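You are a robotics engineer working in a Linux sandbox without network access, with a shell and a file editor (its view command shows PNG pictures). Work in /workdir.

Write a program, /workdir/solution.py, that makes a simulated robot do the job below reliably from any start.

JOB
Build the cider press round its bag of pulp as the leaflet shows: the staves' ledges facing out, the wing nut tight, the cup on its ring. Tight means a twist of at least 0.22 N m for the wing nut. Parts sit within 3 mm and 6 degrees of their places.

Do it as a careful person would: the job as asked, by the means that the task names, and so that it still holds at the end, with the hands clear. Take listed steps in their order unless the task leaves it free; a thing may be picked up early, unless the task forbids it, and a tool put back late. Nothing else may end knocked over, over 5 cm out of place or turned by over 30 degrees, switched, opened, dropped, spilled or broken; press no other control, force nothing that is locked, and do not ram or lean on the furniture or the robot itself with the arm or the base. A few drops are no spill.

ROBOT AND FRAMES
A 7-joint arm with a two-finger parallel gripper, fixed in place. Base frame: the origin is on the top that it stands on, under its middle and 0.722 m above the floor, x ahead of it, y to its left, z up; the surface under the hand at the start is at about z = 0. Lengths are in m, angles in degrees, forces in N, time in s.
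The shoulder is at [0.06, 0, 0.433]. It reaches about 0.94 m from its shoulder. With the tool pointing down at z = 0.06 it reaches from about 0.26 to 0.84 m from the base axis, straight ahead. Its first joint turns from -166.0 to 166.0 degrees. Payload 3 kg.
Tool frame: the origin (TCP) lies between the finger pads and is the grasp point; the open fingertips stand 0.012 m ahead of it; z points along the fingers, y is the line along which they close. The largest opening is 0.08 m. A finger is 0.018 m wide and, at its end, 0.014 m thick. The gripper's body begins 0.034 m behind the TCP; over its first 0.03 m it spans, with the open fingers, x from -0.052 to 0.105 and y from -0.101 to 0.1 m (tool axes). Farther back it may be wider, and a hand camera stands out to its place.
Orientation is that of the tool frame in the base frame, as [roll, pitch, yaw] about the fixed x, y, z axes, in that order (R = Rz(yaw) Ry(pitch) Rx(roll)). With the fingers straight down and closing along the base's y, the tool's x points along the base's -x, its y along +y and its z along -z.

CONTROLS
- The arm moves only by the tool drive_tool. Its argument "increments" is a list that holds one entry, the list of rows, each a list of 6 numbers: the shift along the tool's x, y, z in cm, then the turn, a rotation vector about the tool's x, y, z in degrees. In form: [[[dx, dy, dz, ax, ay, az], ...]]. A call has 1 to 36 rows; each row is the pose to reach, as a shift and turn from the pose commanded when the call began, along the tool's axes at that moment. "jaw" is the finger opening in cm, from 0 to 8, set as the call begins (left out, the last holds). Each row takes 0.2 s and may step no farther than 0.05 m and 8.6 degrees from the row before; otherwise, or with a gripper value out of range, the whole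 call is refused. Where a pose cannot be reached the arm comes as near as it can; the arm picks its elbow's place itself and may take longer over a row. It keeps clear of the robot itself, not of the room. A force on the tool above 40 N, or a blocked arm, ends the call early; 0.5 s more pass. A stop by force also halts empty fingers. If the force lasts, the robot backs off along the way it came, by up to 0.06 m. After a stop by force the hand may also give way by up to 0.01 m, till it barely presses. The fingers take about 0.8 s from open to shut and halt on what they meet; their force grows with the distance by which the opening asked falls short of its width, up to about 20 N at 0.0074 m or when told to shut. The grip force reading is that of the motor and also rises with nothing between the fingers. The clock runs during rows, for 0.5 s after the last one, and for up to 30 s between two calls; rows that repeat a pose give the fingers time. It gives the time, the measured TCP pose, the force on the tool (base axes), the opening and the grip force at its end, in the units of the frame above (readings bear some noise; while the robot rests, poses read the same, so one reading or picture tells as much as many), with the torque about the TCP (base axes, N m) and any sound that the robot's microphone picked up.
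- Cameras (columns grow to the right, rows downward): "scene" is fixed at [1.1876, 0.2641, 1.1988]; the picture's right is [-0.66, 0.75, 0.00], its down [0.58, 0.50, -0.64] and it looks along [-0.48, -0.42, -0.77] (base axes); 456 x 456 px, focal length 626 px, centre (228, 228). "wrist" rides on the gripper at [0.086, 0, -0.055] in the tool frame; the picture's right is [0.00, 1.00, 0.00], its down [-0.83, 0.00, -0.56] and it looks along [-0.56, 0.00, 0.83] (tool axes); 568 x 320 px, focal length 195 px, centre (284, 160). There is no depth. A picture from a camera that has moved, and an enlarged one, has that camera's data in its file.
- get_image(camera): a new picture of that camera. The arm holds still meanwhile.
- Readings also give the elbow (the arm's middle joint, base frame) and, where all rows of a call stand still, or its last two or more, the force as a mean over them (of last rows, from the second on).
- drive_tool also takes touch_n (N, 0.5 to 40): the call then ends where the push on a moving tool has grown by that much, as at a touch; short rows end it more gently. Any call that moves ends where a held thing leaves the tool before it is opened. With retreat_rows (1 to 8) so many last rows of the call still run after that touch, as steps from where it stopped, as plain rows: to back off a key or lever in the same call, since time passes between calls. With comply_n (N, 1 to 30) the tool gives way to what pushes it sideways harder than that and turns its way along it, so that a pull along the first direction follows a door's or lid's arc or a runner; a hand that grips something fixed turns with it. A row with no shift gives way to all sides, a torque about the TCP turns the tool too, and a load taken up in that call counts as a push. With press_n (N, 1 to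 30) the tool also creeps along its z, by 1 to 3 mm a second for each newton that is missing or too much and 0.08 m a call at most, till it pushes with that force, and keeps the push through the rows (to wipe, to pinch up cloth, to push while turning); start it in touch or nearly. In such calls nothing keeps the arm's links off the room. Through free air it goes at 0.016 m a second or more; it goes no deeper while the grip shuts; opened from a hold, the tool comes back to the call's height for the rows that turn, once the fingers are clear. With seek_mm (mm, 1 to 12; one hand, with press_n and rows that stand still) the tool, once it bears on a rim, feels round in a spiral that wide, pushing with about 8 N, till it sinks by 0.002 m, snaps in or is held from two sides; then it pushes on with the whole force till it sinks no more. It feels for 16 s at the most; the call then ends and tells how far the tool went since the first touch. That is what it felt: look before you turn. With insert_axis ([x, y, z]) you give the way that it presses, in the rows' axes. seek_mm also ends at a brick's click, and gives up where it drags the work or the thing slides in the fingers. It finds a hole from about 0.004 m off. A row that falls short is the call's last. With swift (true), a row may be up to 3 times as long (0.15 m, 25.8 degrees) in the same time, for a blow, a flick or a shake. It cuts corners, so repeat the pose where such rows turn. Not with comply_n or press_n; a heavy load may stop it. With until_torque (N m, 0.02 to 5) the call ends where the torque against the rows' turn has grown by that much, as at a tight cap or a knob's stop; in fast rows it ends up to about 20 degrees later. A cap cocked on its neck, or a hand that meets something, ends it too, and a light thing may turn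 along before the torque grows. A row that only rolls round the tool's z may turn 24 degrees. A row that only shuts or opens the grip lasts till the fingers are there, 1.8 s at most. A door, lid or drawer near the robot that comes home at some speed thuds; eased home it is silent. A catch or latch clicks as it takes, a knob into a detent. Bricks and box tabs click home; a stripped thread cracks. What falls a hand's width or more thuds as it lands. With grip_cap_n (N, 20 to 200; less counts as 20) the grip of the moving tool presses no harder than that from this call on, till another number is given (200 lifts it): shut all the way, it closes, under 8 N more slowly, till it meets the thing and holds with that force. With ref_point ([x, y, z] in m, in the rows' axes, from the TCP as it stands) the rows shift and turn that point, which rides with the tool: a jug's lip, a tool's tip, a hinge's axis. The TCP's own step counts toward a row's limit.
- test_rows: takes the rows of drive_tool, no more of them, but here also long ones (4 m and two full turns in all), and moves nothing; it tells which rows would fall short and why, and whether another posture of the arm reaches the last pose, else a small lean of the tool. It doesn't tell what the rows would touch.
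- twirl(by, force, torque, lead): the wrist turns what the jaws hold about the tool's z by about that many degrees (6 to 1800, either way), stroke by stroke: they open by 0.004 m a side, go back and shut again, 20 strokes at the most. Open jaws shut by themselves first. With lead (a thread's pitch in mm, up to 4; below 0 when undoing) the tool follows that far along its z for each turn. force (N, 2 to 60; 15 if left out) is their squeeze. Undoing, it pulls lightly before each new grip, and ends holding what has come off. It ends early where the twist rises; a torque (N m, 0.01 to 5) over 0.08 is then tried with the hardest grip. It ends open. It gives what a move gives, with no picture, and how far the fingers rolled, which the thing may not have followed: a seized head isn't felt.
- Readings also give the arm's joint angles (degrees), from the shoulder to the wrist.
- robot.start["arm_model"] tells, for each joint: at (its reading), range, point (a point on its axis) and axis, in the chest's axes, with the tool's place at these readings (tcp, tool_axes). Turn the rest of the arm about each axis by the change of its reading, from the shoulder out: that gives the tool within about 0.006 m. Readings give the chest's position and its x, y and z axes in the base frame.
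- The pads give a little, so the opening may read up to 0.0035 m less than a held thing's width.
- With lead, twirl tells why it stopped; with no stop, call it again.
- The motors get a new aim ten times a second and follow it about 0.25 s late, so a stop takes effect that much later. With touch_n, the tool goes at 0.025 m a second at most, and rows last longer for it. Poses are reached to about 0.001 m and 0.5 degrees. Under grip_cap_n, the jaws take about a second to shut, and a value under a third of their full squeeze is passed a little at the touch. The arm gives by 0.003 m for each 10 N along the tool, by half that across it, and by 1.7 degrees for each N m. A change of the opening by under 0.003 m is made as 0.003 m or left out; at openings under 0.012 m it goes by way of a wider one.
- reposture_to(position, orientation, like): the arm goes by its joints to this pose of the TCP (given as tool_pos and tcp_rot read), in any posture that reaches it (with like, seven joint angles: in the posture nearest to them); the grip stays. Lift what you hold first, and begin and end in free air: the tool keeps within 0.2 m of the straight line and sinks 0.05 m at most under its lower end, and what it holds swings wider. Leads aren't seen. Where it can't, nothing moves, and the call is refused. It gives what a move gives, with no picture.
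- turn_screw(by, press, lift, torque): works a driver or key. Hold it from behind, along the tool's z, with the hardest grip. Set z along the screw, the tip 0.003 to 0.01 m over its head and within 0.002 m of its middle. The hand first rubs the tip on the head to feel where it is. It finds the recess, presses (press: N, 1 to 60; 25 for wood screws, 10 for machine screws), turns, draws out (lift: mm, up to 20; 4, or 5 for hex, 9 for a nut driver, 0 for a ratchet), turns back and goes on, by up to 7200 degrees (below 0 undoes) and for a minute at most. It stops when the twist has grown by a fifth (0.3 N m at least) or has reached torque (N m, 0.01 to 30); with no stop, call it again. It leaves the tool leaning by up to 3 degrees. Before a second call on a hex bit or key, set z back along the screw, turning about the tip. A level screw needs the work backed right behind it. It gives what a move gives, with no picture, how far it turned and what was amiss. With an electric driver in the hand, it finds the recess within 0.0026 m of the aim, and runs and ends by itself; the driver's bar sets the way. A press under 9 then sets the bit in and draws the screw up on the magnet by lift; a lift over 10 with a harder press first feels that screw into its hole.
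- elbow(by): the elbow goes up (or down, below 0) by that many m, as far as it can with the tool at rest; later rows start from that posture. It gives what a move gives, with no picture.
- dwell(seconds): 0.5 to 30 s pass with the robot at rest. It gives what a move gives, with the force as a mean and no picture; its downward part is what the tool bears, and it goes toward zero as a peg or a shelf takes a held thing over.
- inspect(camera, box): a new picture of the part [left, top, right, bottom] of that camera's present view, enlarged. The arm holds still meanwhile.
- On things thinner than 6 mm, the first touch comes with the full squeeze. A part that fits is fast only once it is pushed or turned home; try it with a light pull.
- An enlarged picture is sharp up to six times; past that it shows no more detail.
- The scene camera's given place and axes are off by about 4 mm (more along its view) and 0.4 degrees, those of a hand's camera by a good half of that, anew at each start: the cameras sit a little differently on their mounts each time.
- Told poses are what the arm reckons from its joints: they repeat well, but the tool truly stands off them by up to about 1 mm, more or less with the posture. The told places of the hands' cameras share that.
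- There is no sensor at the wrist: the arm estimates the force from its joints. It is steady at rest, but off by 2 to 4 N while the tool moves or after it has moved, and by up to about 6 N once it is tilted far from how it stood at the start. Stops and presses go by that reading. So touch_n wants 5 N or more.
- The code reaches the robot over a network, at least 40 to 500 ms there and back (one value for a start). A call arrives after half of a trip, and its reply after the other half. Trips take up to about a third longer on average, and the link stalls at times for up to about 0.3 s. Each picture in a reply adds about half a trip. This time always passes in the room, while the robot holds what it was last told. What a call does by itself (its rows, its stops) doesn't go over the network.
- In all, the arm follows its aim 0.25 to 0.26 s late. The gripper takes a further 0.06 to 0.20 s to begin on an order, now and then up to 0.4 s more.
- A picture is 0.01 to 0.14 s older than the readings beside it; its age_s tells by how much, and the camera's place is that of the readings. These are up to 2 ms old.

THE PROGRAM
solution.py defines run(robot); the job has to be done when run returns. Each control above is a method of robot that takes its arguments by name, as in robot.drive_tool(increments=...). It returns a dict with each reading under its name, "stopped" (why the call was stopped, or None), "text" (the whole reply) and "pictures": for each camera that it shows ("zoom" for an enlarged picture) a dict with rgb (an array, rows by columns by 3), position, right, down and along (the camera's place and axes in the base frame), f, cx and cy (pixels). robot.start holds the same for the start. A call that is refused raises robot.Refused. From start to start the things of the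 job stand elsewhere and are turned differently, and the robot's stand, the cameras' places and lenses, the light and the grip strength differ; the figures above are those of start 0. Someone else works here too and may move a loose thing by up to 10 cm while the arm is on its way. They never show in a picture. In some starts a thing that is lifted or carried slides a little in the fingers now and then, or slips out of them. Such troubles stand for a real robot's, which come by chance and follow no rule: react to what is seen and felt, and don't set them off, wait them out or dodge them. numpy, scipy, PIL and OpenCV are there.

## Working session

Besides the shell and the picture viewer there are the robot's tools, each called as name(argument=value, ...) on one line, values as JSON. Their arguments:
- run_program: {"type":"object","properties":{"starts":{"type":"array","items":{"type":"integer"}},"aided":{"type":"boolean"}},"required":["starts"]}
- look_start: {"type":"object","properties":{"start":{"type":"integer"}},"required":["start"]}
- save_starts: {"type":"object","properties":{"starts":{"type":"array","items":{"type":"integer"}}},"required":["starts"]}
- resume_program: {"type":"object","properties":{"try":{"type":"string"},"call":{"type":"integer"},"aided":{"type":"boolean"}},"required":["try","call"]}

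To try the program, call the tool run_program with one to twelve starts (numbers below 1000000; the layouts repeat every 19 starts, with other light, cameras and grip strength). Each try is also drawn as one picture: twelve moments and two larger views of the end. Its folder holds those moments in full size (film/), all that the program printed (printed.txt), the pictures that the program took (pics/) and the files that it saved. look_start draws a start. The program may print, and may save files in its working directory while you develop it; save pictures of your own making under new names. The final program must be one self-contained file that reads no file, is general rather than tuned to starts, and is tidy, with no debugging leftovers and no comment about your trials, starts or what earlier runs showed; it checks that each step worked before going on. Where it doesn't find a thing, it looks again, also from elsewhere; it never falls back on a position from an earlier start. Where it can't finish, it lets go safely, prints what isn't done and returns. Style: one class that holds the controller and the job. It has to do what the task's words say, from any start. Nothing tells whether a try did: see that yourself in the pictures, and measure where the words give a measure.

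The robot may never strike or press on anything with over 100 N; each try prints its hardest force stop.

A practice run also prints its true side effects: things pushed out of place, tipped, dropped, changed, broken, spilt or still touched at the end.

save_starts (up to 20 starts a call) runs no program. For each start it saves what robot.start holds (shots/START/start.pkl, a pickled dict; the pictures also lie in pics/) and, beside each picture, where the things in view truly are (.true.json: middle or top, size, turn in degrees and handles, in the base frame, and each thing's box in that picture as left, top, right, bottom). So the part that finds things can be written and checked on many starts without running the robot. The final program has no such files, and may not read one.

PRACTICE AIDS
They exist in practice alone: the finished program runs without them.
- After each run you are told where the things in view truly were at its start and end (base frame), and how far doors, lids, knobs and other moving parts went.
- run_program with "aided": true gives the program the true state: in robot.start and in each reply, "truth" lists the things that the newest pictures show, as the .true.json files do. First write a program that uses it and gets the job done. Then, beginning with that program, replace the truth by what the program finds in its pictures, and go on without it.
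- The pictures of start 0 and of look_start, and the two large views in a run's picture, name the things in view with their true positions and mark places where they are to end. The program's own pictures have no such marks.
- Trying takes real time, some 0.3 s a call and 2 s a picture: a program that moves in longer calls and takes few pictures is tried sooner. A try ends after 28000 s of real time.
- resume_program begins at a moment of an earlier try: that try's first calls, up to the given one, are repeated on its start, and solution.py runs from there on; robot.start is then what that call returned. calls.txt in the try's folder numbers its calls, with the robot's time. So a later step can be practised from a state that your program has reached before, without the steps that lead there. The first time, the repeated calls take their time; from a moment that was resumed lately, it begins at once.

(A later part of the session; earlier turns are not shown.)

```bash
cd /workdir; python3 - <<'E'
import glob,re
nums=lambda l:[float(x) for x in re.findall(r'-?\d+\.\d*',l)]
for pat in ('04[37]','05[03]','056'):
  out=[]
  for f in sorted(glob.glob('/workdir/runs/%s_start*/log.txt'%pat)):
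    L=open(f).read().split('\n')
    lag=[round(nums(l)[0]) for l in L if l.startswith('    lag')]
    tq=[nums(l) for l in L if l.startswith('    nudged')]
    g=sorted(nums(l)[2] for l in L if l.startswith('  gripped') and len(nums(l))>3)
    nz=[nums(l)[2] for l in L if 'final wing nut' in l]
    if len(tq)>2 and nz: out.append((lag[-1],'%s lag %d,%d tq %.2f %.2f %.2f w %.1f g %.0f z %.1f'%(f[23:26],lag[-2],lag[-1],tq[-3][2],tq[-2][2],tq[-1][2],tq[-1][3]*1e3,g[len(g)//2],nz[-1])))
  print(pat); print('\n'.join(o[1] for o in sorted(out)))
E
grep -B14 -A12 "nudged" runs/056_start185/log.txt | tail -42 | cut -c1-150
```

```text
04[37]
133 lag 0,8 tq -0.06 0.13 0.36 w 29.6 g 41 z 205.4
138 lag 0,8 tq 0.01 0.09 0.39 w 29.7 g 44 z 205.2
130 lag 0,9 tq 0.09 0.21 0.36 w 29.5 g 20 z 205.4
131 lag 0,9 tq 0.10 0.16 0.48 w 29.5 g 27 z 205.3
141 lag 0,9 tq -0.12 0.03 0.13 w 29.5 g 20 z 205.5
142 lag 0,10 tq -0.30 -0.13 0.30 w 29.5 g 43 z 205.0
139 lag 0,11 tq 0.30 0.45 0.95 w 29.8 g 34 z 205.5
134 lag 0,12 tq -0.15 0.14 0.70 w 30.0 g 45 z 205.4
126 lag 0,13 tq 0.29 0.26 0.35 w 29.9 g 30 z 205.5
124 lag 0,17 tq -0.03 0.28 0.14 w 30.1 g 30 z 205.3
118 lag 0,21 tq 0.08 0.76 0.52 w 29.9 g 43 z 205.1
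123 lag 0,21 tq 0.00 0.00 0.20 w 29.9 g 24 z 205.1
140 lag 0,22 tq -0.12 -0.09 0.19 w 29.9 g 20 z 205.7
125 lag 0,23 tq 0.12 0.18 0.34 w 29.7 g 26 z 204.9
128 lag 0,24 tq 0.11 0.31 0.18 w 30.0 g 24 z 205.3
144 lag 1,24 tq -0.01 0.22 0.33 w 29.8 g 28 z 205.3
137 lag 1,28 tq -0.22 0.58 0.43 w 29.6 g 39 z 205.4
135 lag 6,29 tq -0.03 0.91 -0.04 w 29.4 g 40 z 205.8
117 lag 3,33 tq 0.08 0.55 -0.10 w 28.9 g 34 z 205.7
129 lag 5,34 tq 0.03 0.30 0.09 w 28.8 g 27 z 205.6
132 lag 5,34 tq -0.01 0.73 0.20 w 28.8 g 37 z 205.5
05[03]
165 lag 0,8 tq 0.01 0.07 0.87 w 29.4 g 39 z 205.3
164 lag 0,10 tq 0.06 0.20 0.71 w 29.5 g 39 z 205.3
150 lag 0,11 tq 0.08 0.09 0.33 w 29.7 g 21 z 205.2
145 lag 0,13 tq 0.06 0.13 0.25 w 29.8 g 31 z 205.3
152 lag 0,13 tq 0.04 0.27 0.55 w 30.0 g 32 z 205.2
153 lag 0,14 tq 0.07 0.04 0.70 w 29.8 g 36 z 205.5
163 lag 0,14 tq 0.05 0.23 0.41 w 30.0 g 39 z 205.3
161 lag 0,17 tq 0.06 0.17 0.19 w 29.7 g 22 z 205.2
147 lag 0,20 tq 0.18 0.44 0.34 w 29.9 g 32 z 206.0
160 lag 0,20 tq -0.01 0.36 0.28 w 30.1 g 42 z 206.2
154 lag 0,21 tq 0.15 0.04 0.15 w 29.9 g 26 z 205.1
159 lag 0,21 tq 0.06 0.13 0.18 w 30.1 g 23 z 205.6
148 lag 1,26 tq -0.04 0.59 0.37 w 29.8 g 40 z 205.4
157 lag 0,27 tq -0.13 0.59 0.03 w 29.6 g 40 z 205.1
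158 lag 0,28 tq 0.13 0.53 0.34 w 29.4 g 22 z 205.6
156 lag 0,29 tq -0.02 0.21 0.08 w 29.4 g 22 z 205.2
162 lag 3,34 tq -0.07 0.42 0.28 w 28.8 g 37 z 205.5
151 lag 4,35 tq 0.06 0.31 -0.35 w 28.6 g 34 z 205.6
167 lag 1,35 tq 0.18 0.60 0.11 w 28.8 g 31 z 205.2
168 lag 3,35 tq 0.05 0.58 0.08 w 28.7 g 29 z 205.4
149 lag 1,36 tq 0.00 0.62 0.16 w 28.8 g 33 z 205.4
155 lag 1,36 tq 0.21 0.95 -0.06 w 28.3 g 44 z 205.2
166 lag 3,36 tq 0.09 0.38 0.03 w 28.6 g 23 z 205.4
056
182 lag 0,6 tq 0.29 0.36 0.75 w 29.5 g 25 z 205.2
192 lag 0,13 tq 0.05 -0.01 -0.06 w 29.6 g 26 z 205.3
190 lag 0,15 tq 0.01 0.09 0.35 w 30.0 g 42 z 205.5
186 lag 0,21 tq -0.03 0.07 0.18 w 29.9 g 38 z 205.6
187 lag 0,23 tq 0.26 0.00 0.55 w 29.8 g 40 z 205.4
185 lag 0,25 tq 0.00 0.07 -0.19 w 29.6 g 42 z 205.2
188 lag 0,27 tq -0.08 0.00 0.10 w 29.8 g 35 z 205.4
183 lag 3,39 tq 0.16 0.60 0.41 w 29.0 g 34 z 205.3
191 lag 2,40 tq 0.04 0.67 0.55 w 29.3 g 31 z 205.4
181 lag 5,41 tq -0.17 0.54 0.93 w 29.1 g 34 z 205.4
184 lag 1,41 tq 0.07 1.13 0.84 w 28.9 g 42 z 205.6
189 lag 4,41 tq 0.12 0.37 0.37 w 29.3 g 26 z 205.1
   [view 263]
   [view 264]
  in seat [  0.3   0.6 206.8][-0.1 -0.3 96.8] [0.81, 0.83, 0.48, 0.46, 0.35, 0.3, 0.27, 0.32, 0.39, 0.48, 0.44, 0.83] 70.57
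    lag 0.0628 True 0 0
  feel None short [-0.36 -0.43  0.24] force [ 0.7 -0.5  1.9]
    nudged [ 0.1  -0.05 -0.02] 0.0284 42.3
    aside [-0.83 -0.08  0.  ]
  stand moved [ 0.09  0.29 -0.05 -0.13  0.13 -0.8 ] support 0.83 193.89
   [view 265]
   [view 266]
  in seat [  0.4   0.2 206.3][-0.2  0.2 52.9] [0.81, 0.81, 0.37, 0.4, 0.36, 0.49, 0.51, 0.32, 0.31, 0.24, 0.32, 0.81] 55.43
    lag -0.0576 True 0 0
  feel None short [ 0.03 -0.97 -0.32] force [0.  0.4 1.4]
    nudged [ 0.18 -0.19  0.  ] 0.0286 42.0
    aside [-0.83 -0.08  0.  ]
  stand moved [-0.04  0.04 -0.03  0.16 -0.02  0.32] support 0.83 209.62
   [view 267]
   [view 268]
  in seat [  0.3  -0.  206. ][-0.2  0.2  9.2] [0.84, 0.84, 0.46, 0.45, 0.33, 0.28, 0.32, 0.34, 0.5, 0.5, 0.36, 0.84] 72.39
    lag 0.0567 True 0 0
  feel None short [ 0.13 -0.17  0.05] force [1.6 0.  0.9]
    nudged [ 0.05 -0.27  0.07] 0.0286 41.9
    aside [-0.88 -0.08  0.  ]
  stand moved [ 0.04 -0.12  0.07 -0.07 -0.12  0.23] support 0.83 208.72
   [view 269]
   [view 270]
  in seat [  0.5   0.5 206. ][ -0.1  -0.1 -34.5] [0.81, 0.82, 0.29, 0.24, 0.29, 0.39, 0.37, 0.42, 0.31, 0.34, 0.46, 0.82] 53.78
    lag 0.0696 True 0 0
  feel None short [ 0.48 -0.56  0.62] force [ 1.2 -0.2  0.4]
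    nudged [ 0.1   0.01 -0.19] 0.0296 41.4
    aside [-0.76 -0.08  0.  ]
  stand moved [-0.23 -0.12 -0.02  0.22 -0.01 -0.47] support 0.82 213.2
   [view 271]
   [view 272]
  in seat [  0.3   0.4 206.1][  0.2   0.  -53.2] [0.4, 0.81, 0.81, 0.51, 0.3, 0.35, 0.3, 0.27, 0.38, 0.47, 0.42, 0.38] 59.78
    lag 24.97 True 1 0
## state 15 time 1596.9 cpu 143
== 1597 slide [ 0.  0. 26.][180.  30. 100.] 0.06 [ -22.   23.   11.  143.   70.   27. -150.]
  confirm cup [493.5 -13.4  28. ][ -0.2  -0.1 151.3] moved [0.0011, 0.9] support 0.86 63.6
   [view 273]
  confirm cup [493.4 -13.6  28.1][ -0.2  -0.  150.2] moved [0.0003, 1.08] support 0.88 124.36
   [view 274]
```

```bash
cd /workdir; grep -v "\[view" runs/056_start187/log.txt | grep -B12 -A12 "STOP 1475" | cut -c1-260; echo ------; grep -v "\[view" runs/056_start183/log.txt | grep -B10 -A10 "STOP 1005" | cut -c1-330; echo -----;  grep -v "\[view" runs/056_start183/log.txt | grep -B12 -A8 "STOP 1449" | cut -c1-260
```

```text
    nudged [ 0.71 -0.14 -0.19] 0.0285 40.2
    aside [-0.32 -0.49  0.  ]
  stand moved [ 0.19  0.1   0.01  0.07 -0.18  0.25] support 0.86 197.68
  in seat [ -0.2   0.5 205.1][  0.3   0.2 145. ] [0.76, 0.77, 0.34, 0.34, 0.29, 0.32, 0.35, 0.39, 0.4, 0.25, 0.22, 0.76] 72.95
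    lag 0.21 True 0 0
  feel None short [-0.01 -0.2  -0.29] force [-2.5 -0.9  0.3]
    nudged [ 0.3  -0.23  0.26] 0.0285 40.4
    aside [-0.35 -0.49  0.  ]
  stand moved [-0.23  0.18 -0.04 -0.05  0.22 -0.01] support 0.85 199.08
  in seat [  0.2   0.4 205.3][ -0.    0.4 101.4] [0.75, 0.75, 0.26, 0.26, 0.29, 0.3, 0.27, 0.25, 0.26, 0.34, 0.35, 0.76] 55.77
    lag 0.0861 True 0 0
  feel None short [0.28 0.39 0.51] force [-2.7 -2.1 -0.1]
  STOP 1475.2 stopped in row 1: the force on the tool passed its limit at 40 N (the readings are from after the stop); the commanded pose is now the measured one 0.0285 [-2.9 -3.6 -0.1]
    nudged [ 0.5  -0.09  0.  ] 0.0285 40.0
    aside [-0.29 -0.49  0.  ]
  stand moved [-0.37 -0.36 -0.04  0.06  0.08  2.32] support 0.82 197.63
  in seat [  0.1   0.4 205.4][ -0.    0.4 101.3] [0.75, 0.76, 0.24, 0.28, 0.28, 0.35, 0.31, 0.29, 0.32, 0.34, 0.36, 0.76] 56.07
    lag -0.12 True 0 3
  feel None short [ 0.79  0.81 -0.  ] force [-2.8 -0.1 -0.7]
    nudged [-0.27  0.21  0.55] 0.0298 40.4
    aside [-0.49 -0.49  0.  ]
  stand moved [  0.78   0.14  -0.55   0.41  -0.72 -15.47] support 0.8 197.77
  in seat [  0.2   0.8 205.8][-0.4  0.  80.5] [0.42, 0.73, 0.73, 0.31, 0.25, 0.27, 0.29, 0.31, 0.37, 0.35, 0.39, 0.39] 59.74
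    lag 22.8 True 1 2
## state 15 time 1492.2 cpu 148
------
  feel stopped in row 12: TOUCH short [-1.21  0.98  4.83] force [ 1.5 -0.7  3.8]
  seated? [-1.05  0.99  0.83] 0 0
  stand moved [-0.1   0.08 -0.18 -0.04 -0.26  0.06] support 0.82 199.67
  in seat [ -0.1  20.4 174. ][ 0.  -0.5  0. ] [0.79, 0.79, 0.4, 0.4, 0.39, 0.78, 0.54, 0.42] 32.86
## state 12 time 966.3 cpu 132
== 966 block DRAG [170.2 181.4   9. ][   0.     0.  -128.3] to [156.2 271.2  71.8][ 143.4  -12.  -162.8] 0.08 [ -37.   64.   30.  153. -142.    3.  114.] 0.6
   swing off 11.1 [ -44.   28.   43.  160. -129.  -13.  102.] [ -45.   29.   47.  158. -138.  -13.  113.] None
   swing off 11.8 [ -34.   42.   25.  160. -128.  -13.  102.] [ -35.   43.   28.  158. -138.  -13.  114.] None
  confirm block [169.7 179.6   9. ][   0.     0.  -128.3] moved [0.0019, 0.0067] support 0.7 17.08
  confirm block [169.4 179.3   9. ][   0.     0.  -128.1] moved [0.0004, 0.25] support 0.69 23.34
  STOP 1005.5 stopped in row 20: the arm was blocked (arm near the robot's body); the commanded pose is now the measured one 0.0794 [-0.6 -0.5  3.7]
  feel stopped in row 20: the arm was blocked (arm near the robot's body); the commanded pose is now the measured one short [ 0.99 -2.42  6.32] force [-0.6 -0.5  3.7]
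  STOP 1007.2 stopped in row 6: the arm was blocked (hand on something outside); the commanded pose is now the measured one 0.0794 [-0.7 -1.   3.2]
  dragged stopped in row 6: the arm was blocked (hand on something outside); the commanded pose is now the measured one [-0.7 -1.   3.2]
  confirm block [170.3 183.1   9. ][   0.     0.  -128.3] moved [0.0036, 0.31] support 0.74 17.08
== 1009 check hoop [-83.   0.  14.][180. -20.   0.] 0.022 [ 78.  14. -17. 129.  -7.  56. -24.]
   swing off 5.8 [ -69.  -17.   76.  159. -119.  -14.   92.] [ -69.  -16.   78.  158. -124.  -14.   97.] None
  stand moved [-0.62  0.08  0.26 -0.29  0.6   1.59] support 0.81 108.26
  in seat [  0.1  -0.5 149. ][-0.2  0.1  0.1] [0.77] 80.87
== 1022 block DRAG [170.3 183.1   9. ][   0.     0.  -128.3] to [181.2 370.2  42.9][ 178.7    4.7 -176.2] 0.08 [100.  39. -16. 146. 137.   8. -54.] 0.6
   swing off 6.7 [ 80. -13.  -0. 159. 127.  -6. -47.] [ 82. -13.  -3. 158. 132.  -6. -54.] None
-----
  confirm block [167.4 233.6   9. ][ 0.   0.  53.7] moved [0.001, 0.0628] support 0.78 38.52
  confirm block [166.9 233.9   9. ][ 0.   0.  53.6] moved [0.0006, 0.11] support 0.85 100.58
  feel stopped in row 22: TOUCH short [-0.77  2.74  5.45] force [1.7 1.9 4.1]
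  dragged None [ 2.1 -5.5 15. ]
  confirm block [167.9 335.3   9. ][ 0.   0.  54.6] moved [0.0039, 1.09] support 0.83 39.32
== 1416 check hoop [-83.   0.  14.][180. -20.   0.] 0.022 [ 75.  13. -14. 130.  -7.  55. -24.]
  stand moved [-0.23 -0.11 -0.05  0.05 -0.08 -0.87] support 0.82 92.69
  in seat [ -0.2  -0.6 149. ][-0.2  0.2  0. ] [0.81] 80.85
== 1422 block DRAG [167.9 335.3   9. ][ 0.   0.  54.6] to [174.5 356.8  42.4][ 180.    10.  -167.4] 0.05 [ 95.  37. -12. 153.  18.  -4. 102.] 1.0
  confirm block [168.5 334.8   9. ][ 0.   0.  54.7] moved [0.0007, 0.1] support 0.83 39.22
  confirm block [168.5 334.8   9. ][ 0.   0.  54.8] moved [0.0, 0.0489] support 0.84 78.52
  feel stopped in row 22: TOUCH short [-0.52  1.87  5.52] force [ 1.5 -0.1  2.2]
  STOP 1449.3 stopped in row 3: the force on the tool passed its limit at 40 N (the readings are from after the stop); the commanded pose is now the measured one 0.05 [ 1.7 -0.4  2.9]
  dragged stopped in row 3: the force on the tool passed its limit at 40 N (the readings are from after the stop); the commanded pose is now the measured one [ 1.7 -0.4  2.9]
  confirm block [168.5 334.1   9. ][-0.  -0.  54.9] moved [0.0009, 1.21] support 0.82 39.23
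== 1451 check hoop [-83.   0.  14.][180. -20.   0.] 0.022 [ 76.  13. -15. 130.  -7.  55. -24.]
  stand moved [-0.06  0.05 -0.01 -0.02  0.04  1.1 ] support 0.79 99.19
  in seat [ -0.2  -0.6 149. ][-0.2  0.2  0. ] [0.8] 80.85
== 1458 block DRAG [168.5 334.1   9. ][-0.  -0.  54.9] to [169.7 347.8  43.9][180.   30.  132.9] 0.05 [  92.   35.  -13.  143.  -53.   25. -192.] 1.0
  confirm block [168. 334.   9.][-0.  -0.  55.2] moved [0.0005, 0.3] support 0.8 39.21
  confirm block [167.6 334.4   9. ][-0.   0.  54.9] moved [0.0005, 0.25] support 0.92 102.17
```

```bash
cd /workdir; grep -v "\[view" runs/056_start183/log.txt | sed -n '/## state 12/,/## state 13/p' | grep "^==\|Setback\|dragged\|STOP\|## \|search" | grep -v "check hoop" | cut -c1-200; echo; grep -v "\[view" runs/056_start181/log.txt | grep -B4 -A1 "no free way" | cut -c1-200; for s in 181 182 183 184 185 186 187 188 189 190 191 192; do echo -n "$s:"; awk '/^## state/{printf " %d",n; n=0} /^== /&&!/check hoop/{n++}' runs/056_start$s/log.txt; echo; done
```

```text
## state 12 time 966.3 cpu 132
== 966 block DRAG [170.2 181.4   9. ][   0.     0.  -128.3] to [156.2 271.2  71.8][ 143.4  -12.  -162.8] 0.08 [ -37.   64.   30.  153. -142.    3.  114.] 0.6
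  STOP 1005.5 stopped in row 20: the arm was blocked (arm near the robot's body); the commanded pose is now the measured one 0.0794 [-0.6 -0.5  3.7]
  STOP 1007.2 stopped in row 6: the arm was blocked (hand on something outside); the commanded pose is now the measured one 0.0794 [-0.7 -1.   3.2]
  dragged stopped in row 6: the arm was blocked (hand on something outside); the commanded pose is now the measured one [-0.7 -1.   3.2]
== 1022 block DRAG [170.3 183.1   9. ][   0.     0.  -128.3] to [181.2 370.2  42.9][ 178.7    4.7 -176.2] 0.08 [100.  39. -16. 146. 137.   8. -54.] 0.6
Setback: the hand has too little room at a block.
== 1056 block DRAG [171.5 182.3   9. ][   0.     0.  -126.8] to [176.7 261.5  72.8][ 141.7  -10.9 -176.9] 0.08 [ -23.   53.   44.  153.  153.   12. -144.] 0.6
  dragged None [-0.4 -0.7  3.3]
  search block 4 [['[168.3 202.6   9. ][ 0.   0.  52.3]', 0.82]]
== 1132 block DRAG [168.3 202.6   9. ][ 0.   0.  52.3] to [169.  288.1  72.5][ 141.7   -5.2 -164.5] 0.08 [ -45.   75.   37.  153. -142.   16.  108.] 0.6
Setback: the hand did not get where it was to go: None.
== 1183 block DRAG [167.6 202.5   9. ][ 0.   0.  50.9] to [173.5 302.6  70.7][ 144.6   -5.4 -175.8] 0.08 [  19.   32.   28.  158.  146.   29. -108.] 0.6
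  dragged None [-0.2 -1.9  2.9]
Setback: no free way for the arm.
  search block 4 [['[167.5 219.6   9. ][ 0.   0.  53.4]', 0.84]]
== 1254 block DRAG [167.5 219.6   9. ][ 0.   0.  53.4] to [180.6 150.   46.6][-175.6  -11.2 -169.7] 0.08 [  48.   40.   -8.  146. -132.   -9. -198.] 0.6
  dragged None [2.2 1.5 7.2]
== 1315 block DRAG [167.5 188.9   9. ][ 0.   0.  53.3] to [151.2 293.2  48.2][ 173.7  -11.  -149.9] 0.08 [  42.   42.   26.  140.  141.   -9. -108.] 0.6
  dragged None [ 1.2 -4.3  8. ]
== 1368 block DRAG [167.4 232.6   9. ][ 0.   0.  53.6] to [181.5 331.5  57.6][-150.3   14.   177.2] 0.04 [106.  34. -27. 157.  -3.  21.  90.] 0.6
  dragged None [ 2.1 -5.5 15. ]
== 1422 block DRAG [167.9 335.3   9. ][ 0.   0.  54.6] to [174.5 356.8  42.4][ 180.    10.  -167.4] 0.05 [ 95.  37. -12. 153.  18.  -4. 102.] 1.0
  STOP 1449.3 stopped in row 3: the force on the tool passed its limit at 40 N (the readings are from after the stop); the commanded pose is now the measured one 0.05 [ 1.7 -0.4  2.9]
  dragged stopped in row 3: the force on the tool passed its limit at 40 N (the readings are from after the stop); the commanded pose is now the measured one [ 1.7 -0.4  2.9]
== 1458 block DRAG [168.5 334.1   9. ][-0.  -0.  54.9] to [169.7 347.8  43.9][180.   30.  132.9] 0.05 [  92.   35.  -13.  143.  -53.   25. -192.] 1.0
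  dragged None [ 0.  -4.2 12.3]
== 1498 block seat [168.1 346.4   9. ][-0.   0.  43.6] grip [-34.   0.  21.][180. -20.   0.] [  69.   37.    4.  143. -146.   21.   -6.] [ 16.  12.  41. 144. -25.  47. -12.] 1.0 cpu 331
## state 13 time 1539.0 cpu 332

    likeness [0.4, 0.45, 0.28, 0.35]
  confirm stave [ -4.1 453.9   6.5][-105.4   90.     0. ] moved [0.0009, 0.0606] support 0.4 76.79
Setback: a part was not where it had been.
   swing off 3.84 [  84.   15.    0.  110.   11.   62. -155.] [  87.   15.   -3.  110.   12.   63. -156.] None
Setback: no free way for the arm.
Setback: no free way for the arm.
   swing off 3.36 [ 113.  -10.   -8.  109.  -14.   89. -187.] [ 117.  -10.  -11.  109.  -15.   89. -186.] None
   swing off 16.02 [ 67. -51.  62. 103.   8.  67. -53.] [ 58. -63.  59. 102.  24.  71. -64.] None
Setback: no free way for the arm.
stave [0.84] []
181: 1 1 1 1 1 1 3 6 1 1 1 2 4 1 2 1 0
182: 1 1 1 1 1 2 4 3 1 1 1 1 2 1 2 1 0
183: 1 1 1 2 2 1 2 4 1 1 1 1 11 3 2 1 0
184: 1 1 1 1 1 1 1 1 1 1 2 1 2 2 1 1 0
185: 1 1 1 1 2 2 2 2 1 1 1 2 1 1 2 1 0
186: 1 1 1 2 2 2 2 2 1 2 1 1 2 2 2 1 0
187: 1 1 1 1 1 1 2 2 2 2 2 1 1 2 2 1 0
188: 1 1 1 1 2 2 2 10 1 1 1 1 1 1 2 1 0
189: 1 1 1 1 1 1 2 3 1 2 1 1 1 1 4 1 0
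190: 1 1 1 2 2 1 3 4 2 1 1 1 1 1 2 1 0
191: 1 1 1 1 1 2 1 2 1 1 1 1 2 2 3 1 0
192: 1 1 1 1 1 1 2 1 1 2 2 1 1 1 3 1 0
```

```bash
cd /workdir; python3 dev/build.py final; python3 -c "import ast;ast.parse(open('solution.py').read())"; grep -n "log(\|log_\|pickle\|open(\|truth\|show(" solution.py; grep -c "^class " solution.py; cp solution.py /tmp/solution_057.py; cp -r dev /tmp/dev_bak_057
```

```text
2330 lines
1
```

run_program(starts=[193,194,195,196,197,198,199,200,201,202,203,204])

```text
start 193: the program ran to its end; ended at 1647 s after 940 calls; force stops 0; side effects: none; picture: runs/057_start193/film.png
truly, at the start (base frame, m): press stand middle [0.376, 0.208, 0.117], turned 145.0 degrees; stave middle [0.712, 0.418, 0.062], turned -50.0 degrees; stave middle [0.637, 0.179, 0.062], turned 83.0 degrees; stave middle [0.585, 0.059, 0.062], turned 49.0 degrees; stave middle [0.64, 0.039, 0.062], turned 38.0 degrees; stave middle [0.841, 0.412, 0.062], turned -3.0 degrees; stave middle [0.807, 0.457, 0.062], turned -65.0 degrees; stave middle [0.585, 0.486, 0.016], turned -147.0 degrees; stave middle [0.563, 0.14, 0.062], turned 16.0 degrees; hoop middle [0.812, 0.228, 0.017], turned -62.0 degrees; half plate middle [0.329, 0.033, 0.023], turned -135.0 degrees; half plate middle [0.517, -0.018, 0.023], turned 55.0 degrees; packing block middle [0.383, -0.043, 0.019], turned -135.0 degrees; packing block middle [0.394, -0.158, 0.019], turned 47.0 degrees; iron disc middle [0.191, -0.194, 0.015], turned 61.0 degrees; enamel cup middle [0.262, -0.065, 0.027], turned 177.0 degrees
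truly, at the end (base frame, m): press stand middle [0.375, 0.209, 0.117], turned 145.0 degrees; stave middle [0.348, 0.228, 0.123], turned -126.0 degrees; stave middle [0.362, 0.144, 0.125], turned -35.0 degrees; stave middle [0.338, 0.183, 0.124], turned -80.0 degrees; stave middle [0.432, 0.242, 0.125], turned 145.0 degrees; stave middle [0.457, 0.203, 0.126], turned 100.0 degrees; stave middle [0.447, 0.158, 0.127], turned 55.0 degrees; stave middle [0.387, 0.253, 0.123], turned -170.0 degrees; stave middle [0.407, 0.134, 0.127], turned 10.0 degrees; hoop middle [0.396, 0.195, 0.163], turned 145.0 degrees; half plate middle [0.421, 0.177, 0.168], turned -35.0 degrees; half plate middle [0.372, 0.21, 0.165], turned 145.0 degrees; packing block middle [0.385, 0.18, 0.19], turned -36.0 degrees; packing block middle [0.406, 0.209, 0.19], turned 144.0 degrees; iron disc middle [0.394, 0.196, 0.206], turned 24.0 degrees; enamel cup middle [0.305, 0.258, 0.038], turned -113.0 degrees
The press is built and its wing nut is tight.

start 194: the program ran to its end; ended at 1555 s after 1005 calls; force stops 1, the hardest at 40 N; side effects: none; picture: runs/057_start194/film.png
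truly, at the start (base frame, m): press stand middle [0.472, 0.158, 0.12], turned 104.0 degrees; stave middle [0.732, 0.325, 0.062], turned -96.0 degrees; stave middle [0.73, 0.502, 0.062], turned -27.0 degrees; stave middle [0.642, 0.244, 0.062], turned -120.0 degrees; stave middle [0.664, 0.07, 0.062], turned 81.0 degrees; stave middle [0.572, 0.484, 0.007], turned 19.0 degrees; stave middle [0.769, 0.376, 0.062], turned 121.0 degrees; stave middle [0.691, 0.491, 0.062], turned -21.0 degrees; stave middle [0.677, 0.336, 0.062], turned -130.0 degrees; hoop middle [0.815, 0.196, 0.017], turned 172.0 degrees; half plate middle [0.324, 0.028, 0.023], turned -134.0 degrees; half plate middle [0.267, -0.03, 0.023], turned -134.0 degrees; packing block middle [0.376, -0.236, 0.019], turned 42.0 degrees; packing block middle [0.47, -0.108, 0.019], turned -128.0 degrees; iron disc middle [0.171, -0.192, 0.015], turned 50.0 degrees; enamel cup middle [0.264, -0.123, 0.027], turned -134.0 degrees
truly, at the end (base frame, m): press stand middle [0.474, 0.156, 0.12], turned 103.0 degrees; stave middle [0.494, 0.071, 0.128], turned 13.0 degrees; stave middle [0.466, 0.188, 0.128], turned -167.0 degrees; stave middle [0.429, 0.161, 0.128], turned -122.0 degrees; stave middle [0.448, 0.078, 0.128], turned -32.0 degrees; stave middle [0.512, 0.181, 0.128], turned 148.0 degrees; stave middle [0.531, 0.098, 0.128], turned 59.0 degrees; stave middle [0.421, 0.116, 0.128], turned -77.0 degrees; stave middle [0.539, 0.143, 0.128], turned 103.0 degrees; hoop middle [0.481, 0.129, 0.166], turned 103.0 degrees; half plate middle [0.475, 0.157, 0.169], turned 104.0 degrees; half plate middle [0.488, 0.101, 0.169], turned -77.0 degrees; packing block middle [0.499, 0.133, 0.193], turned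 103.0 degrees; packing block middle [0.463, 0.125, 0.193], turned 103.0 degrees; iron disc middle [0.481, 0.129, 0.209], turned -90.0 degrees; enamel cup middle [0.454, 0.242, 0.045], turned -15.0 degrees
The press is built and its wing nut is tight.

start 195: the program ran to its end; ended at 1554 s after 1001 calls; force stops 0; side effects: none; picture: runs/057_start195/film.png
truly, at the start (base frame, m): press stand middle [0.393, -0.304, 0.12], turned 180.0 degrees; stave middle [0.862, -0.275, 0.062], turned -173.0 degrees; stave middle [0.84, -0.225, 0.062], turned -105.0 degrees; stave middle [0.498, -0.068, 0.007], turned -13.0 degrees; stave middle [0.55, -0.268, 0.062], turned 109.0 degrees; stave middle [0.74, -0.163, 0.062], turned -74.0 degrees; stave middle [0.841, -0.313, 0.062], turned 47.0 degrees; stave middle [0.569, -0.094, 0.011], turned -44.0 degrees; stave middle [0.397, -0.166, 0.062], turned -17.0 degrees; hoop middle [0.643, -0.407, 0.017], turned 166.0 degrees; half plate middle [0.268, -0.134, 0.023], turned -180.0 degrees; half plate middle [0.144, -0.248, 0.023], turned 102.0 degrees; packing block middle [0.065, -0.343, 0.019], turned -89.0 degrees; packing block middle [0.126, -0.425, 0.019], turned 177.0 degrees; iron disc middle [-0.065, -0.236, 0.015], turned -169.0 degrees; enamel cup middle [0.011, -0.242, 0.027], turned 7.0 degrees
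truly, at the end (base frame, m): press stand middle [0.393, -0.304, 0.12], turned 179.0 degrees; stave middle [0.463, -0.347, 0.128], turned 44.0 degrees; stave middle [0.36, -0.303, 0.128], turned -91.0 degrees; stave middle [0.378, -0.346, 0.128], turned -46.0 degrees; stave middle [0.481, -0.305, 0.128], turned 89.0 degrees; stave middle [0.42, -0.365, 0.128], turned -1.0 degrees; stave middle [0.464, -0.262, 0.128], turned 134.0 degrees; stave middle [0.421, -0.244, 0.128], turned 180.0 degrees; stave middle [0.378, -0.261, 0.128], turned -136.0 degrees; hoop middle [0.421, -0.305, 0.166], turned 179.0 degrees; half plate middle [0.391, -0.305, 0.169], turned 180.0 degrees; half plate middle [0.45, -0.306, 0.169], turned -1.0 degrees; packing block middle [0.421, -0.32, 0.193], turned 0.0 degrees; packing block middle [0.421, -0.287, 0.193], turned -1.0 degrees; iron disc middle [0.421, -0.304, 0.209], turned -130.0 degrees; enamel cup middle [0.305, -0.302, 0.045], turned -2.0 degrees
Setback: the cup slid in the fingers.
The press is built and its wing nut is tight.

start 196: the program ran to its end; ended at 1568 s after 905 calls; force stops 0; side effects: none; picture: runs/057_start196/film.png
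truly, at the start (base frame, m): press stand middle [0.3, 0.395, 0.12], turned -91.0 degrees; stave middle [0.302, 0.827, 0.062], turned -75.0 degrees; stave middle [0.147, 0.577, 0.062], turned -9.0 degrees; stave middle [0.143, 0.413, 0.062], turned -104.0 degrees; stave middle [0.181, 0.556, 0.062], turned 90.0 degrees; stave middle [0.075, 0.525, 0.016], turned -55.0 degrees; stave middle [0.303, 0.713, 0.062], turned -108.0 degrees; stave middle [0.4, 0.555, 0.062], turned -39.0 degrees; stave middle [0.175, 0.499, 0.062], turned 7.0 degrees; hoop middle [0.45, 0.708, 0.017], turned -117.0 degrees; half plate middle [0.14, 0.255, 0.023], turned -107.0 degrees; half plate middle [0.207, 0.122, 0.023], turned -91.0 degrees; packing block middle [0.392, 0.153, 0.019], turned -91.0 degrees; packing block middle [0.328, 0.134, 0.019], turned 129.0 degrees; iron disc middle [0.186, 0.033, 0.015], turned -91.0 degrees; enamel cup middle [0.145, 0.33, 0.027], turned -177.0 degrees
truly, at the end (base frame, m): press stand middle [0.298, 0.394, 0.12], turned -91.0 degrees; stave middle [0.343, 0.464, 0.128], turned 134.0 degrees; stave middle [0.239, 0.423, 0.128], turned -91.0 degrees; stave middle [0.341, 0.379, 0.128], turned 44.0 degrees; stave middle [0.3, 0.482, 0.128], turned 179.0 degrees; stave middle [0.257, 0.465, 0.128], turned -136.0 degrees; stave middle [0.297, 0.362, 0.128], turned -1.0 degrees; stave middle [0.359, 0.421, 0.128], turned 89.0 degrees; stave middle [0.255, 0.38, 0.128], turned -46.0 degrees; hoop middle [0.299, 0.421, 0.166], turned 89.0 degrees; half plate middle [0.299, 0.45, 0.169], turned 89.0 degrees; half plate middle [0.298, 0.393, 0.169], turned -92.0 degrees; packing block middle [0.281, 0.422, 0.193], turned 89.0 degrees; packing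 block middle [0.317, 0.421, 0.193], turned 89.0 degrees; iron disc middle [0.299, 0.422, 0.209], turned 66.0 degrees; enamel cup middle [0.296, 0.306, 0.045], turned 12.0 degrees
The press is built and its wing nut is tight.

start 197: the program ran to its end; ended at 1658 s after 908 calls; force stops 0; side effects: none; picture: runs/057_start197/film.png
truly, at the start (base frame, m): press stand middle [0.349, 0.124, 0.119], turned -153.0 degrees; stave middle [0.744, 0.32, 0.062], turned -99.0 degrees; stave middle [0.509, 0.303, 0.062], turned 143.0 degrees; stave middle [0.49, 0.04, 0.062], turned 36.0 degrees; stave middle [0.537, 0.458, 0.007], turned -149.0 degrees; stave middle [0.698, 0.364, 0.062], turned -131.0 degrees; stave middle [0.529, 0.014, 0.062], turned -32.0 degrees; stave middle [0.673, 0.257, 0.062], turned -56.0 degrees; stave middle [0.523, 0.075, 0.062], turned 97.0 degrees; hoop middle [0.76, 0.129, 0.017], turned 5.0 degrees; half plate middle [0.24, -0.058, 0.023], turned -135.0 degrees; half plate middle [0.182, -0.115, 0.023], turned -135.0 degrees; packing block middle [0.417, -0.101, 0.019], turned 3.0 degrees; packing block middle [0.331, -0.222, 0.019], turned -30.0 degrees; enamel cup middle [0.156, -0.25, 0.027], turned -34.0 degrees; wing nut middle [0.242, -0.326, 0.022], turned 32.0 degrees
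truly, at the end (base frame, m): press stand middle [0.35, 0.125, 0.119], turned -153.0 degrees; stave middle [0.321, 0.111, 0.126], turned -63.0 degrees; stave middle [0.347, 0.192, 0.125], turned -153.0 degrees; stave middle [0.392, 0.196, 0.125], turned 162.0 degrees; stave middle [0.317, 0.156, 0.125], turned -108.0 degrees; stave middle [0.402, 0.085, 0.127], turned 27.0 degrees; stave middle [0.432, 0.12, 0.127], turned 72.0 degrees; stave middle [0.429, 0.167, 0.126], turned 117.0 degrees; stave middle [0.356, 0.081, 0.127], turned -18.0 degrees; hoop middle [0.376, 0.139, 0.165], turned -152.0 degrees; half plate middle [0.348, 0.125, 0.167], turned -152.0 degrees; half plate middle [0.399, 0.153, 0.167], turned 28.0 degrees; packing block middle [0.383, 0.124, 0.192], turned 28.0 degrees; packing block middle [0.365, 0.156, 0.191], turned -152.0 degrees; iron disc middle [0.373, 0.14, 0.207], turned -15.0 degrees; enamel cup middle [0.271, 0.083, 0.044], turned -57.0 degrees
Setback: the hand has too little room at a hoop.
Setback: the fingers met something on their way to a disc.
Setback: a part was not where it had been.
The press is built and its wing nut is tight.

start 198: the program ran to its end; ended at 1646 s after 918 calls; force stops 0; side effects: none; picture: runs/057_start198/film.png
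truly, at the start (base frame, m): press stand middle [0.299, 0.347, 0.12], turned -90.0 degrees; stave middle [0.136, 0.78, 0.062], turned -128.0 degrees; stave middle [0.141, 0.672, 0.062], turned -163.0 degrees; stave middle [0.204, 0.812, 0.062], turned 122.0 degrees; stave middle [0.33, 0.568, 0.062], turned -164.0 degrees; stave middle [0.418, 0.543, 0.062], turned 41.0 degrees; stave middle [0.073, 0.464, 0.016], turned -26.0 degrees; stave middle [0.455, 0.426, 0.062], turned -40.0 degrees; stave middle [0.459, 0.619, 0.062], turned -8.0 degrees; hoop middle [0.351, 0.743, 0.017], turned 79.0 degrees; half plate middle [0.12, 0.294, 0.021], turned 89.0 degrees; half plate middle [0.209, 0.074, 0.023], turned -90.0 degrees; packing block middle [0.152, 0.377, 0.019], turned -110.0 degrees; packing block middle [0.389, 0.098, 0.019], turned -105.0 degrees; iron disc middle [0.266, -0.004, 0.015], turned 12.0 degrees; enamel cup middle [0.251, -0.104, 0.027], turned -12.0 degrees
truly, at the end (base frame, m): press stand middle [0.299, 0.347, 0.12], turned -90.0 degrees; stave middle [0.299, 0.314, 0.128], turned 0.0 degrees; stave middle [0.299, 0.435, 0.128], turned 180.0 degrees; stave middle [0.342, 0.418, 0.128], turned 135.0 degrees; stave middle [0.342, 0.332, 0.128], turned 45.0 degrees; stave middle [0.239, 0.375, 0.128], turned -90.0 degrees; stave middle [0.256, 0.332, 0.128], turned -45.0 degrees; stave middle [0.257, 0.418, 0.128], turned -135.0 degrees; stave middle [0.36, 0.375, 0.128], turned 90.0 degrees; hoop middle [0.3, 0.375, 0.166], turned -90.0 degrees; half plate middle [0.3, 0.404, 0.169], turned 90.0 degrees; half plate middle [0.3, 0.347, 0.169], turned -91.0 degrees; packing block middle [0.282, 0.375, 0.193], turned 90.0 degrees;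 packing block middle [0.318, 0.375, 0.193], turned 90.0 degrees; iron disc middle [0.299, 0.375, 0.209], turned 172.0 degrees; enamel cup middle [0.298, 0.258, 0.045], turned -3.0 degrees
Setback: no free way for the arm.
The press is built and its wing nut is tight.

start 199: the program ran to its end; ended at 1946 s after 1147 calls; force stops 0; side effects: none; picture: runs/057_start199/film.png
truly, at the start (base frame, m): press stand middle [0.375, -0.047, 0.12], turned -134.0 degrees; stave middle [0.356, 0.263, 0.016], turned -50.0 degrees; stave middle [0.415, 0.136, 0.062], turned 51.0 degrees; stave middle [0.742, 0.371, 0.007], turned -66.0 degrees; stave middle [0.532, 0.008, 0.062], turned -51.0 degrees; stave middle [0.597, 0.376, 0.062], turned -38.0 degrees; stave middle [0.464, 0.266, 0.062], turned -121.0 degrees; stave middle [0.483, 0.4, 0.007], turned 3.0 degrees; stave middle [0.373, 0.17, 0.062], turned 100.0 degrees; hoop middle [0.697, 0.121, 0.017], turned 22.0 degrees; half plate middle [0.31, 0.129, 0.023], turned 14.0 degrees; half plate middle [0.121, -0.183, 0.023], turned -134.0 degrees; packing block middle [0.381, -0.227, 0.019], turned -136.0 degrees; packing block middle [0.206, -0.009, 0.019], turned 105.0 degrees; iron disc middle [0.037, -0.364, 0.015], turned 141.0 degrees; enamel cup middle [0.092, -0.314, 0.027], turned -56.0 degrees
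truly, at the end (base frame, m): press stand middle [0.375, -0.046, 0.12], turned -134.0 degrees; stave middle [0.393, 0.034, 0.128], turned -179.0 degrees; stave middle [0.395, -0.087, 0.128], turned 1.0 degrees; stave middle [0.334, -0.028, 0.128], turned -89.0 degrees; stave middle [0.351, 0.015, 0.128], turned -134.0 degrees; stave middle [0.352, -0.07, 0.128], turned -44.0 degrees; stave middle [0.436, 0.017, 0.128], turned 136.0 degrees; stave middle [0.437, -0.069, 0.128], turned 47.0 degrees; stave middle [0.455, -0.026, 0.128], turned 91.0 degrees; hoop middle [0.394, -0.027, 0.166], turned -134.0 degrees; half plate middle [0.414, -0.006, 0.169], turned 46.0 degrees; half plate middle [0.373, -0.047, 0.169], turned -134.0 degrees; packing block middle [0.407, -0.04, 0.193], turned 46.0 degrees; packing block middle [0.382, -0.014, 0.193], turned 46.0 degrees; iron disc middle [0.394, -0.026, 0.209], turned -73.0 degrees; enamel cup middle [0.313, -0.109, 0.045], turned -40.0 degrees
Setback: the stave slid in the fingers.
Setback: the stave slipped out of the fingers.
Setback: the stave slipped out of the fingers.
Setback: the hand did not get where it was to go: None.
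The press is built and its wing nut is tight.

start 200: the program ran to its end; ended at 4579 s after 2871 calls; force stops 0; side effects: none; picture: runs/057_start200/film.png
truly, at the start (base frame, m): press stand middle [0.301, 0.333, 0.12], turned -89.0 degrees; stave middle [0.071, 0.777, 0.007], turned 74.0 degrees; stave middle [0.252, 0.684, 0.062], turned 19.0 degrees; stave middle [0.448, 0.606, 0.062], turned -80.0 degrees; stave middle [0.213, 0.507, 0.062], turned -5.0 degrees; stave middle [0.205, 0.79, 0.062], turned 61.0 degrees; stave middle [0.169, 0.435, 0.062], turned -49.0 degrees; stave middle [0.081, 0.346, 0.007], turned 119.0 degrees; stave middle [0.159, 0.236, 0.062], turned 163.0 degrees; hoop middle [0.357, 0.626, 0.017], turned -89.0 degrees; half plate middle [0.213, 0.14, 0.023], turned -89.0 degrees; half plate middle [0.214, 0.058, 0.023], turned -89.0 degrees; packing block middle [0.424, 0.267, 0.019], turned -102.0 degrees; packing block middle [0.145, 0.327, 0.019], turned 25.0 degrees; iron disc middle [0.195, -0.031, 0.015], turned -89.0 degrees; enamel cup middle [0.372, 0.068, 0.027], turned 93.0 degrees
truly, at the end (base frame, m): press stand middle [0.301, 0.333, 0.12], turned -89.0 degrees; stave middle [0.257, 0.402, 0.128], turned -134.0 degrees; stave middle [0.3, 0.42, 0.128], turned -179.0 degrees; stave middle [0.361, 0.361, 0.128], turned 90.0 degrees; stave middle [0.24, 0.36, 0.128], turned -89.0 degrees; stave middle [0.301, 0.3, 0.128], turned 0.0 degrees; stave middle [0.342, 0.403, 0.128], turned 136.0 degrees; stave middle [0.258, 0.317, 0.128], turned -44.0 degrees; stave middle [0.344, 0.318, 0.128], turned 46.0 degrees; hoop middle [0.3, 0.36, 0.166], turned -89.0 degrees; half plate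 middle [0.301, 0.332, 0.169], turned -90.0 degrees; half plate middle [0.301, 0.389, 0.169], turned 91.0 degrees; packing block middle [0.282, 0.358, 0.193], turned 90.0 degrees; packing block middle [0.319, 0.361, 0.193], turned 90.0 degrees; iron disc middle [0.301, 0.36, 0.209], turned -104.0 degrees; enamel cup middle [0.302, 0.243, 0.045], turned 115.0 degrees
Setback: the stave slid in the fingers.
Setback: the stave slid in the fingers.
Setback: the stave slid in the fingers.
Setback: the hoop slipped out of the fingers.
Setback: the hand has too little room at a block.
Setback: a part was not where it had been.
Setback: a part was not where it had been.
Setback: a part was not where it had been.
Setback: a part was not where it had been.
Setback: a part was not where it had been.
Setback: a part was not where it had been.
Setback: a part was not where it had been.
Setback: a part was not where it had been.
Setback: a part was not where it had been.
Setback: a part was not where it had been.
Setback: a part was not where it had been.
Setback: a part was not where it had been.
Setback: a part was not where it had been.
Setback: a part was not where it had been.
Setback: the wing nut slid in the fingers.
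The press is built and its wing nut is tight.

start 201: the program ran to its end; ended at 1495 s after 871 calls; force stops 0; side effects: none; picture: runs/057_start201/film.png
truly, at the start (base frame, m): press stand middle [0.504, 0.085, 0.12], turned -136.0 degrees; stave middle [0.572, 0.367, 0.062], turned -58.0 degrees; stave middle [0.617, 0.327, 0.062], turned -130.0 degrees; stave middle [0.684, 0.235, 0.062], turned -38.0 degrees; stave middle [0.713, 0.304, 0.062], turned 49.0 degrees; stave middle [0.851, 0.309, 0.062], turned -169.0 degrees; stave middle [0.458, 0.242, 0.062], turned 29.0 degrees; stave middle [0.554, 0.453, 0.007], turned -152.0 degrees; stave middle [0.757, 0.451, 0.062], turned -22.0 degrees; hoop middle [0.775, 0.159, 0.017], turned 53.0 degrees; half plate middle [0.304, 0.017, 0.023], turned -136.0 degrees; half plate middle [0.244, -0.04, 0.023], turned -136.0 degrees; packing block middle [0.645, 0.039, 0.019], turned 56.0 degrees; packing block middle [0.279, -0.29, 0.019], turned -152.0 degrees; iron disc middle [0.139, -0.175, 0.015], turned 57.0 degrees; enamel cup middle [0.298, 0.133, 0.024], turned 101.0 degrees
truly, at the end (base frame, m): press stand middle [0.505, 0.085, 0.12], turned -136.0 degrees; stave middle [0.524, 0.044, 0.128], turned -1.0 degrees; stave middle [0.483, 0.148, 0.128], turned -136.0 degrees; stave middle [0.569, 0.146, 0.128], turned 134.0 degrees; stave middle [0.567, 0.061, 0.128], turned 44.0 degrees; stave middle [0.585, 0.103, 0.128], turned 88.0 degrees; stave middle [0.465, 0.106, 0.128], turned -91.0 degrees; stave middle [0.527, 0.165, 0.128], turned 179.0 degrees; stave middle [0.481, 0.063, 0.128], turned -46.0 degrees; hoop middle [0.525, 0.104, 0.166], turned -136.0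 degrees; half plate middle [0.548, 0.124, 0.169], turned 44.0 degrees; half plate middle [0.505, 0.084, 0.169], turned -137.0 degrees; packing block middle [0.513, 0.117, 0.193], turned 44.0 degrees; packing block middle [0.537, 0.091, 0.193], turned 44.0 degrees; iron disc middle [0.524, 0.104, 0.209], turned 141.0 degrees; enamel cup middle [0.44, 0.023, 0.045], turned 19.0 degrees
Setback: the fingers met something on their way to a disc.
The press is built and its wing nut is tight.

start 202: the program ran to its end; ended at 2061 s after 1124 calls; force stops 1, the hardest at 40 N; side effects: none; picture: runs/057_start202/film.png
truly, at the start (base frame, m): press stand middle [0.307, 0.265, 0.12], turned -90.0 degrees; stave middle [0.171, 0.611, 0.062], turned 22.0 degrees; stave middle [0.144, 0.462, 0.062], turned 139.0 degrees; stave middle [0.343, 0.433, 0.062], turned 146.0 degrees; stave middle [0.129, 0.26, 0.053], turned -105.0 degrees; stave middle [0.344, 0.496, 0.062], turned -145.0 degrees; stave middle [0.394, 0.438, 0.062], turned -70.0 degrees; stave middle [0.182, 0.377, 0.062], turned -100.0 degrees; stave middle [0.157, 0.298, 0.062], turned -179.0 degrees; hoop middle [0.38, 0.637, 0.017], turned 102.0 degrees; half plate middle [0.218, 0.073, 0.023], turned -90.0 degrees; half plate middle [0.27, -0.19, 0.023], turned -27.0 degrees; packing block middle [0.331, 0.083, 0.019], turned -108.0 degrees; packing block middle [0.169, 0.181, 0.019], turned -128.0 degrees; iron disc middle [0.402, 0.023, 0.015], turned 106.0 degrees; enamel cup middle [0.248, -0.079, 0.027], turned -99.0 degrees
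truly, at the end (base frame, m): press stand middle [0.307, 0.265, 0.12], turned -90.0 degrees; stave middle [0.307, 0.232, 0.128], turned 0.0 degrees; stave middle [0.247, 0.292, 0.128], turned -90.0 degrees; stave middle [0.307, 0.353, 0.128], turned 180.0 degrees; stave middle [0.265, 0.335, 0.128], turned -135.0 degrees; stave middle [0.368, 0.292, 0.128], turned 90.0 degrees; stave middle [0.265, 0.249, 0.128], turned -45.0 degrees; stave middle [0.35, 0.249, 0.128], turned 45.0 degrees; stave middle [0.35, 0.335, 0.128], turned 135.0 degrees; hoop middle [0.308, 0.292, 0.166], turned -89.0 degrees; half plate middle [0.306, 0.322, 0.169], turned 90.0 degrees; half plate middle [0.307, 0.263, 0.169], turned -90.0 degrees; packing block middle [0.326, 0.292, 0.193], turned 88.0 degrees; packing block middle [0.29, 0.293, 0.193], turned -90.0 degrees; iron disc middle [0.306, 0.292, 0.209], turned -50.0 degrees; enamel cup middle [0.307, 0.175, 0.045], turned -102.0 degrees
Setback: the stave slipped out of the fingers.
The press is built and its wing nut is tight.

start 203: the program ran to its end; ended at 1295 s after 849 calls; force stops 0; side effects: none; picture: runs/057_start203/film.png
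truly, at the start (base frame, m): press stand middle [0.324, 0.295, 0.12], turned -1.0 degrees; stave middle [0.184, 0.434, 0.062], turned 101.0 degrees; stave middle [0.151, 0.703, 0.062], turned 179.0 degrees; stave middle [0.22, 0.632, 0.062], turned 64.0 degrees; stave middle [0.357, 0.533, 0.062], turned -84.0 degrees; stave middle [0.141, 0.651, 0.062], turned -10.0 degrees; stave middle [0.377, 0.593, 0.062], turned -111.0 degrees; stave middle [0.437, 0.429, 0.062], turned 111.0 degrees; stave middle [0.151, 0.799, 0.062], turned 37.0 degrees; hoop middle [0.362, 0.745, 0.017], turned 75.0 degrees; half plate middle [0.216, 0.144, 0.023], turned -90.0 degrees; half plate middle [0.302, -0.116, 0.023], turned 0.0 degrees; packing block middle [0.398, -0.073, 0.019], turned 149.0 degrees; packing block middle [0.161, 0.279, 0.019], turned -87.0 degrees; iron disc middle [0.197, -0.027, 0.015], turned -90.0 degrees; enamel cup middle [0.286, 0.005, 0.027], turned 47.0 degrees
truly, at the end (base frame, m): press stand middle [0.324, 0.295, 0.12], turned -1.0 degrees; stave middle [0.339, 0.251, 0.128], turned 44.0 degrees; stave middle [0.298, 0.355, 0.128], turned 179.0 degrees; stave middle [0.295, 0.235, 0.128], turned -2.0 degrees; stave middle [0.255, 0.339, 0.128], turned -136.0 degrees; stave middle [0.34, 0.337, 0.128], turned 134.0 degrees; stave middle [0.236, 0.296, 0.128], turned -91.0 degrees; stave middle [0.253, 0.253, 0.128], turned -46.0 degrees; stave middle [0.357, 0.294, 0.128], turned 88.0 degrees; hoop middle [0.296, 0.295, 0.166], turned 179.0 degrees; half plate middle [0.268, 0.295, 0.169], turned 179.0 degrees; half plate middle [0.325, 0.295, 0.169], turned -1.0 degrees; packing block middle [0.297, 0.314, 0.193], turned -1.0 degrees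; packing block middle [0.297, 0.277, 0.193], turned 179.0 degrees; iron disc middle [0.296, 0.295, 0.209], turned -62.0 degrees; enamel cup middle [0.413, 0.292, 0.045], turned 71.0 degrees
Setback: the stave slid in the fingers.
Setback: the hand has too little room at a disc.
The press is built and its wing nut is tight.

start 204: the program ran to its end; ended at 1421 s after 889 calls; force stops 0; side effects: none; picture: runs/057_start204/film.png
truly, at the start (base frame, m): press stand middle [0.517, 0.089, 0.12], turned -134.0 degrees; stave middle [0.619, 0.295, 0.062], turned 150.0 degrees; stave middle [0.502, 0.256, 0.062], turned -168.0 degrees; stave middle [0.435, 0.331, 0.016], turned -85.0 degrees; stave middle [0.731, 0.102, 0.062], turned -117.0 degrees; stave middle [0.618, 0.222, 0.062], turned 116.0 degrees; stave middle [0.791, 0.428, 0.062], turned 69.0 degrees; stave middle [0.662, 0.025, 0.062], turned -51.0 degrees; stave middle [0.378, 0.271, 0.007], turned 36.0 degrees; hoop middle [0.828, 0.286, 0.017], turned 54.0 degrees; half plate middle [0.322, 0.117, 0.023], turned -111.0 degrees; half plate middle [0.333, -0.022, 0.023], turned -58.0 degrees; packing block middle [0.373, -0.061, 0.019], turned -134.0 degrees; packing block middle [0.411, -0.098, 0.019], turned -134.0 degrees; iron disc middle [0.342, -0.173, 0.015], turned -15.0 degrees; enamel cup middle [0.479, -0.109, 0.027], turned -111.0 degrees
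truly, at the end (base frame, m): press stand middle [0.516, 0.089, 0.12], turned -134.0 degrees; stave middle [0.579, 0.066, 0.128], turned 45.0 degrees; stave middle [0.493, 0.151, 0.128], turned -134.0 degrees; stave middle [0.535, 0.169, 0.128], turned -179.0 degrees; stave middle [0.493, 0.066, 0.128], turned -44.0 degrees; stave middle [0.578, 0.152, 0.128], turned 136.0 degrees; stave middle [0.536, 0.048, 0.128], turned 1.0 degrees; stave middle [0.596, 0.109, 0.128], turned 91.0 degrees; stave middle [0.475, 0.108, 0.128], turned -89.0 degrees; hoop middle [0.536, 0.108, 0.166], turned -135.0 degrees; half plate middle [0.516, 0.088, 0.169], turned -135.0 degrees; half plate middle [0.556, 0.129, 0.169], turned 45.0 degrees; packing block middle [0.524, 0.121, 0.193], turned -134.0 degrees; packing block middle [0.549, 0.096, 0.193], turned 46.0 degrees; iron disc middle [0.536, 0.108, 0.209], turned -154.0 degrees; enamel cup middle [0.454, 0.026, 0.045], turned -3.0 degrees
Setback: a part was not where it had been.
The press is built and its wing nut is tight.
```

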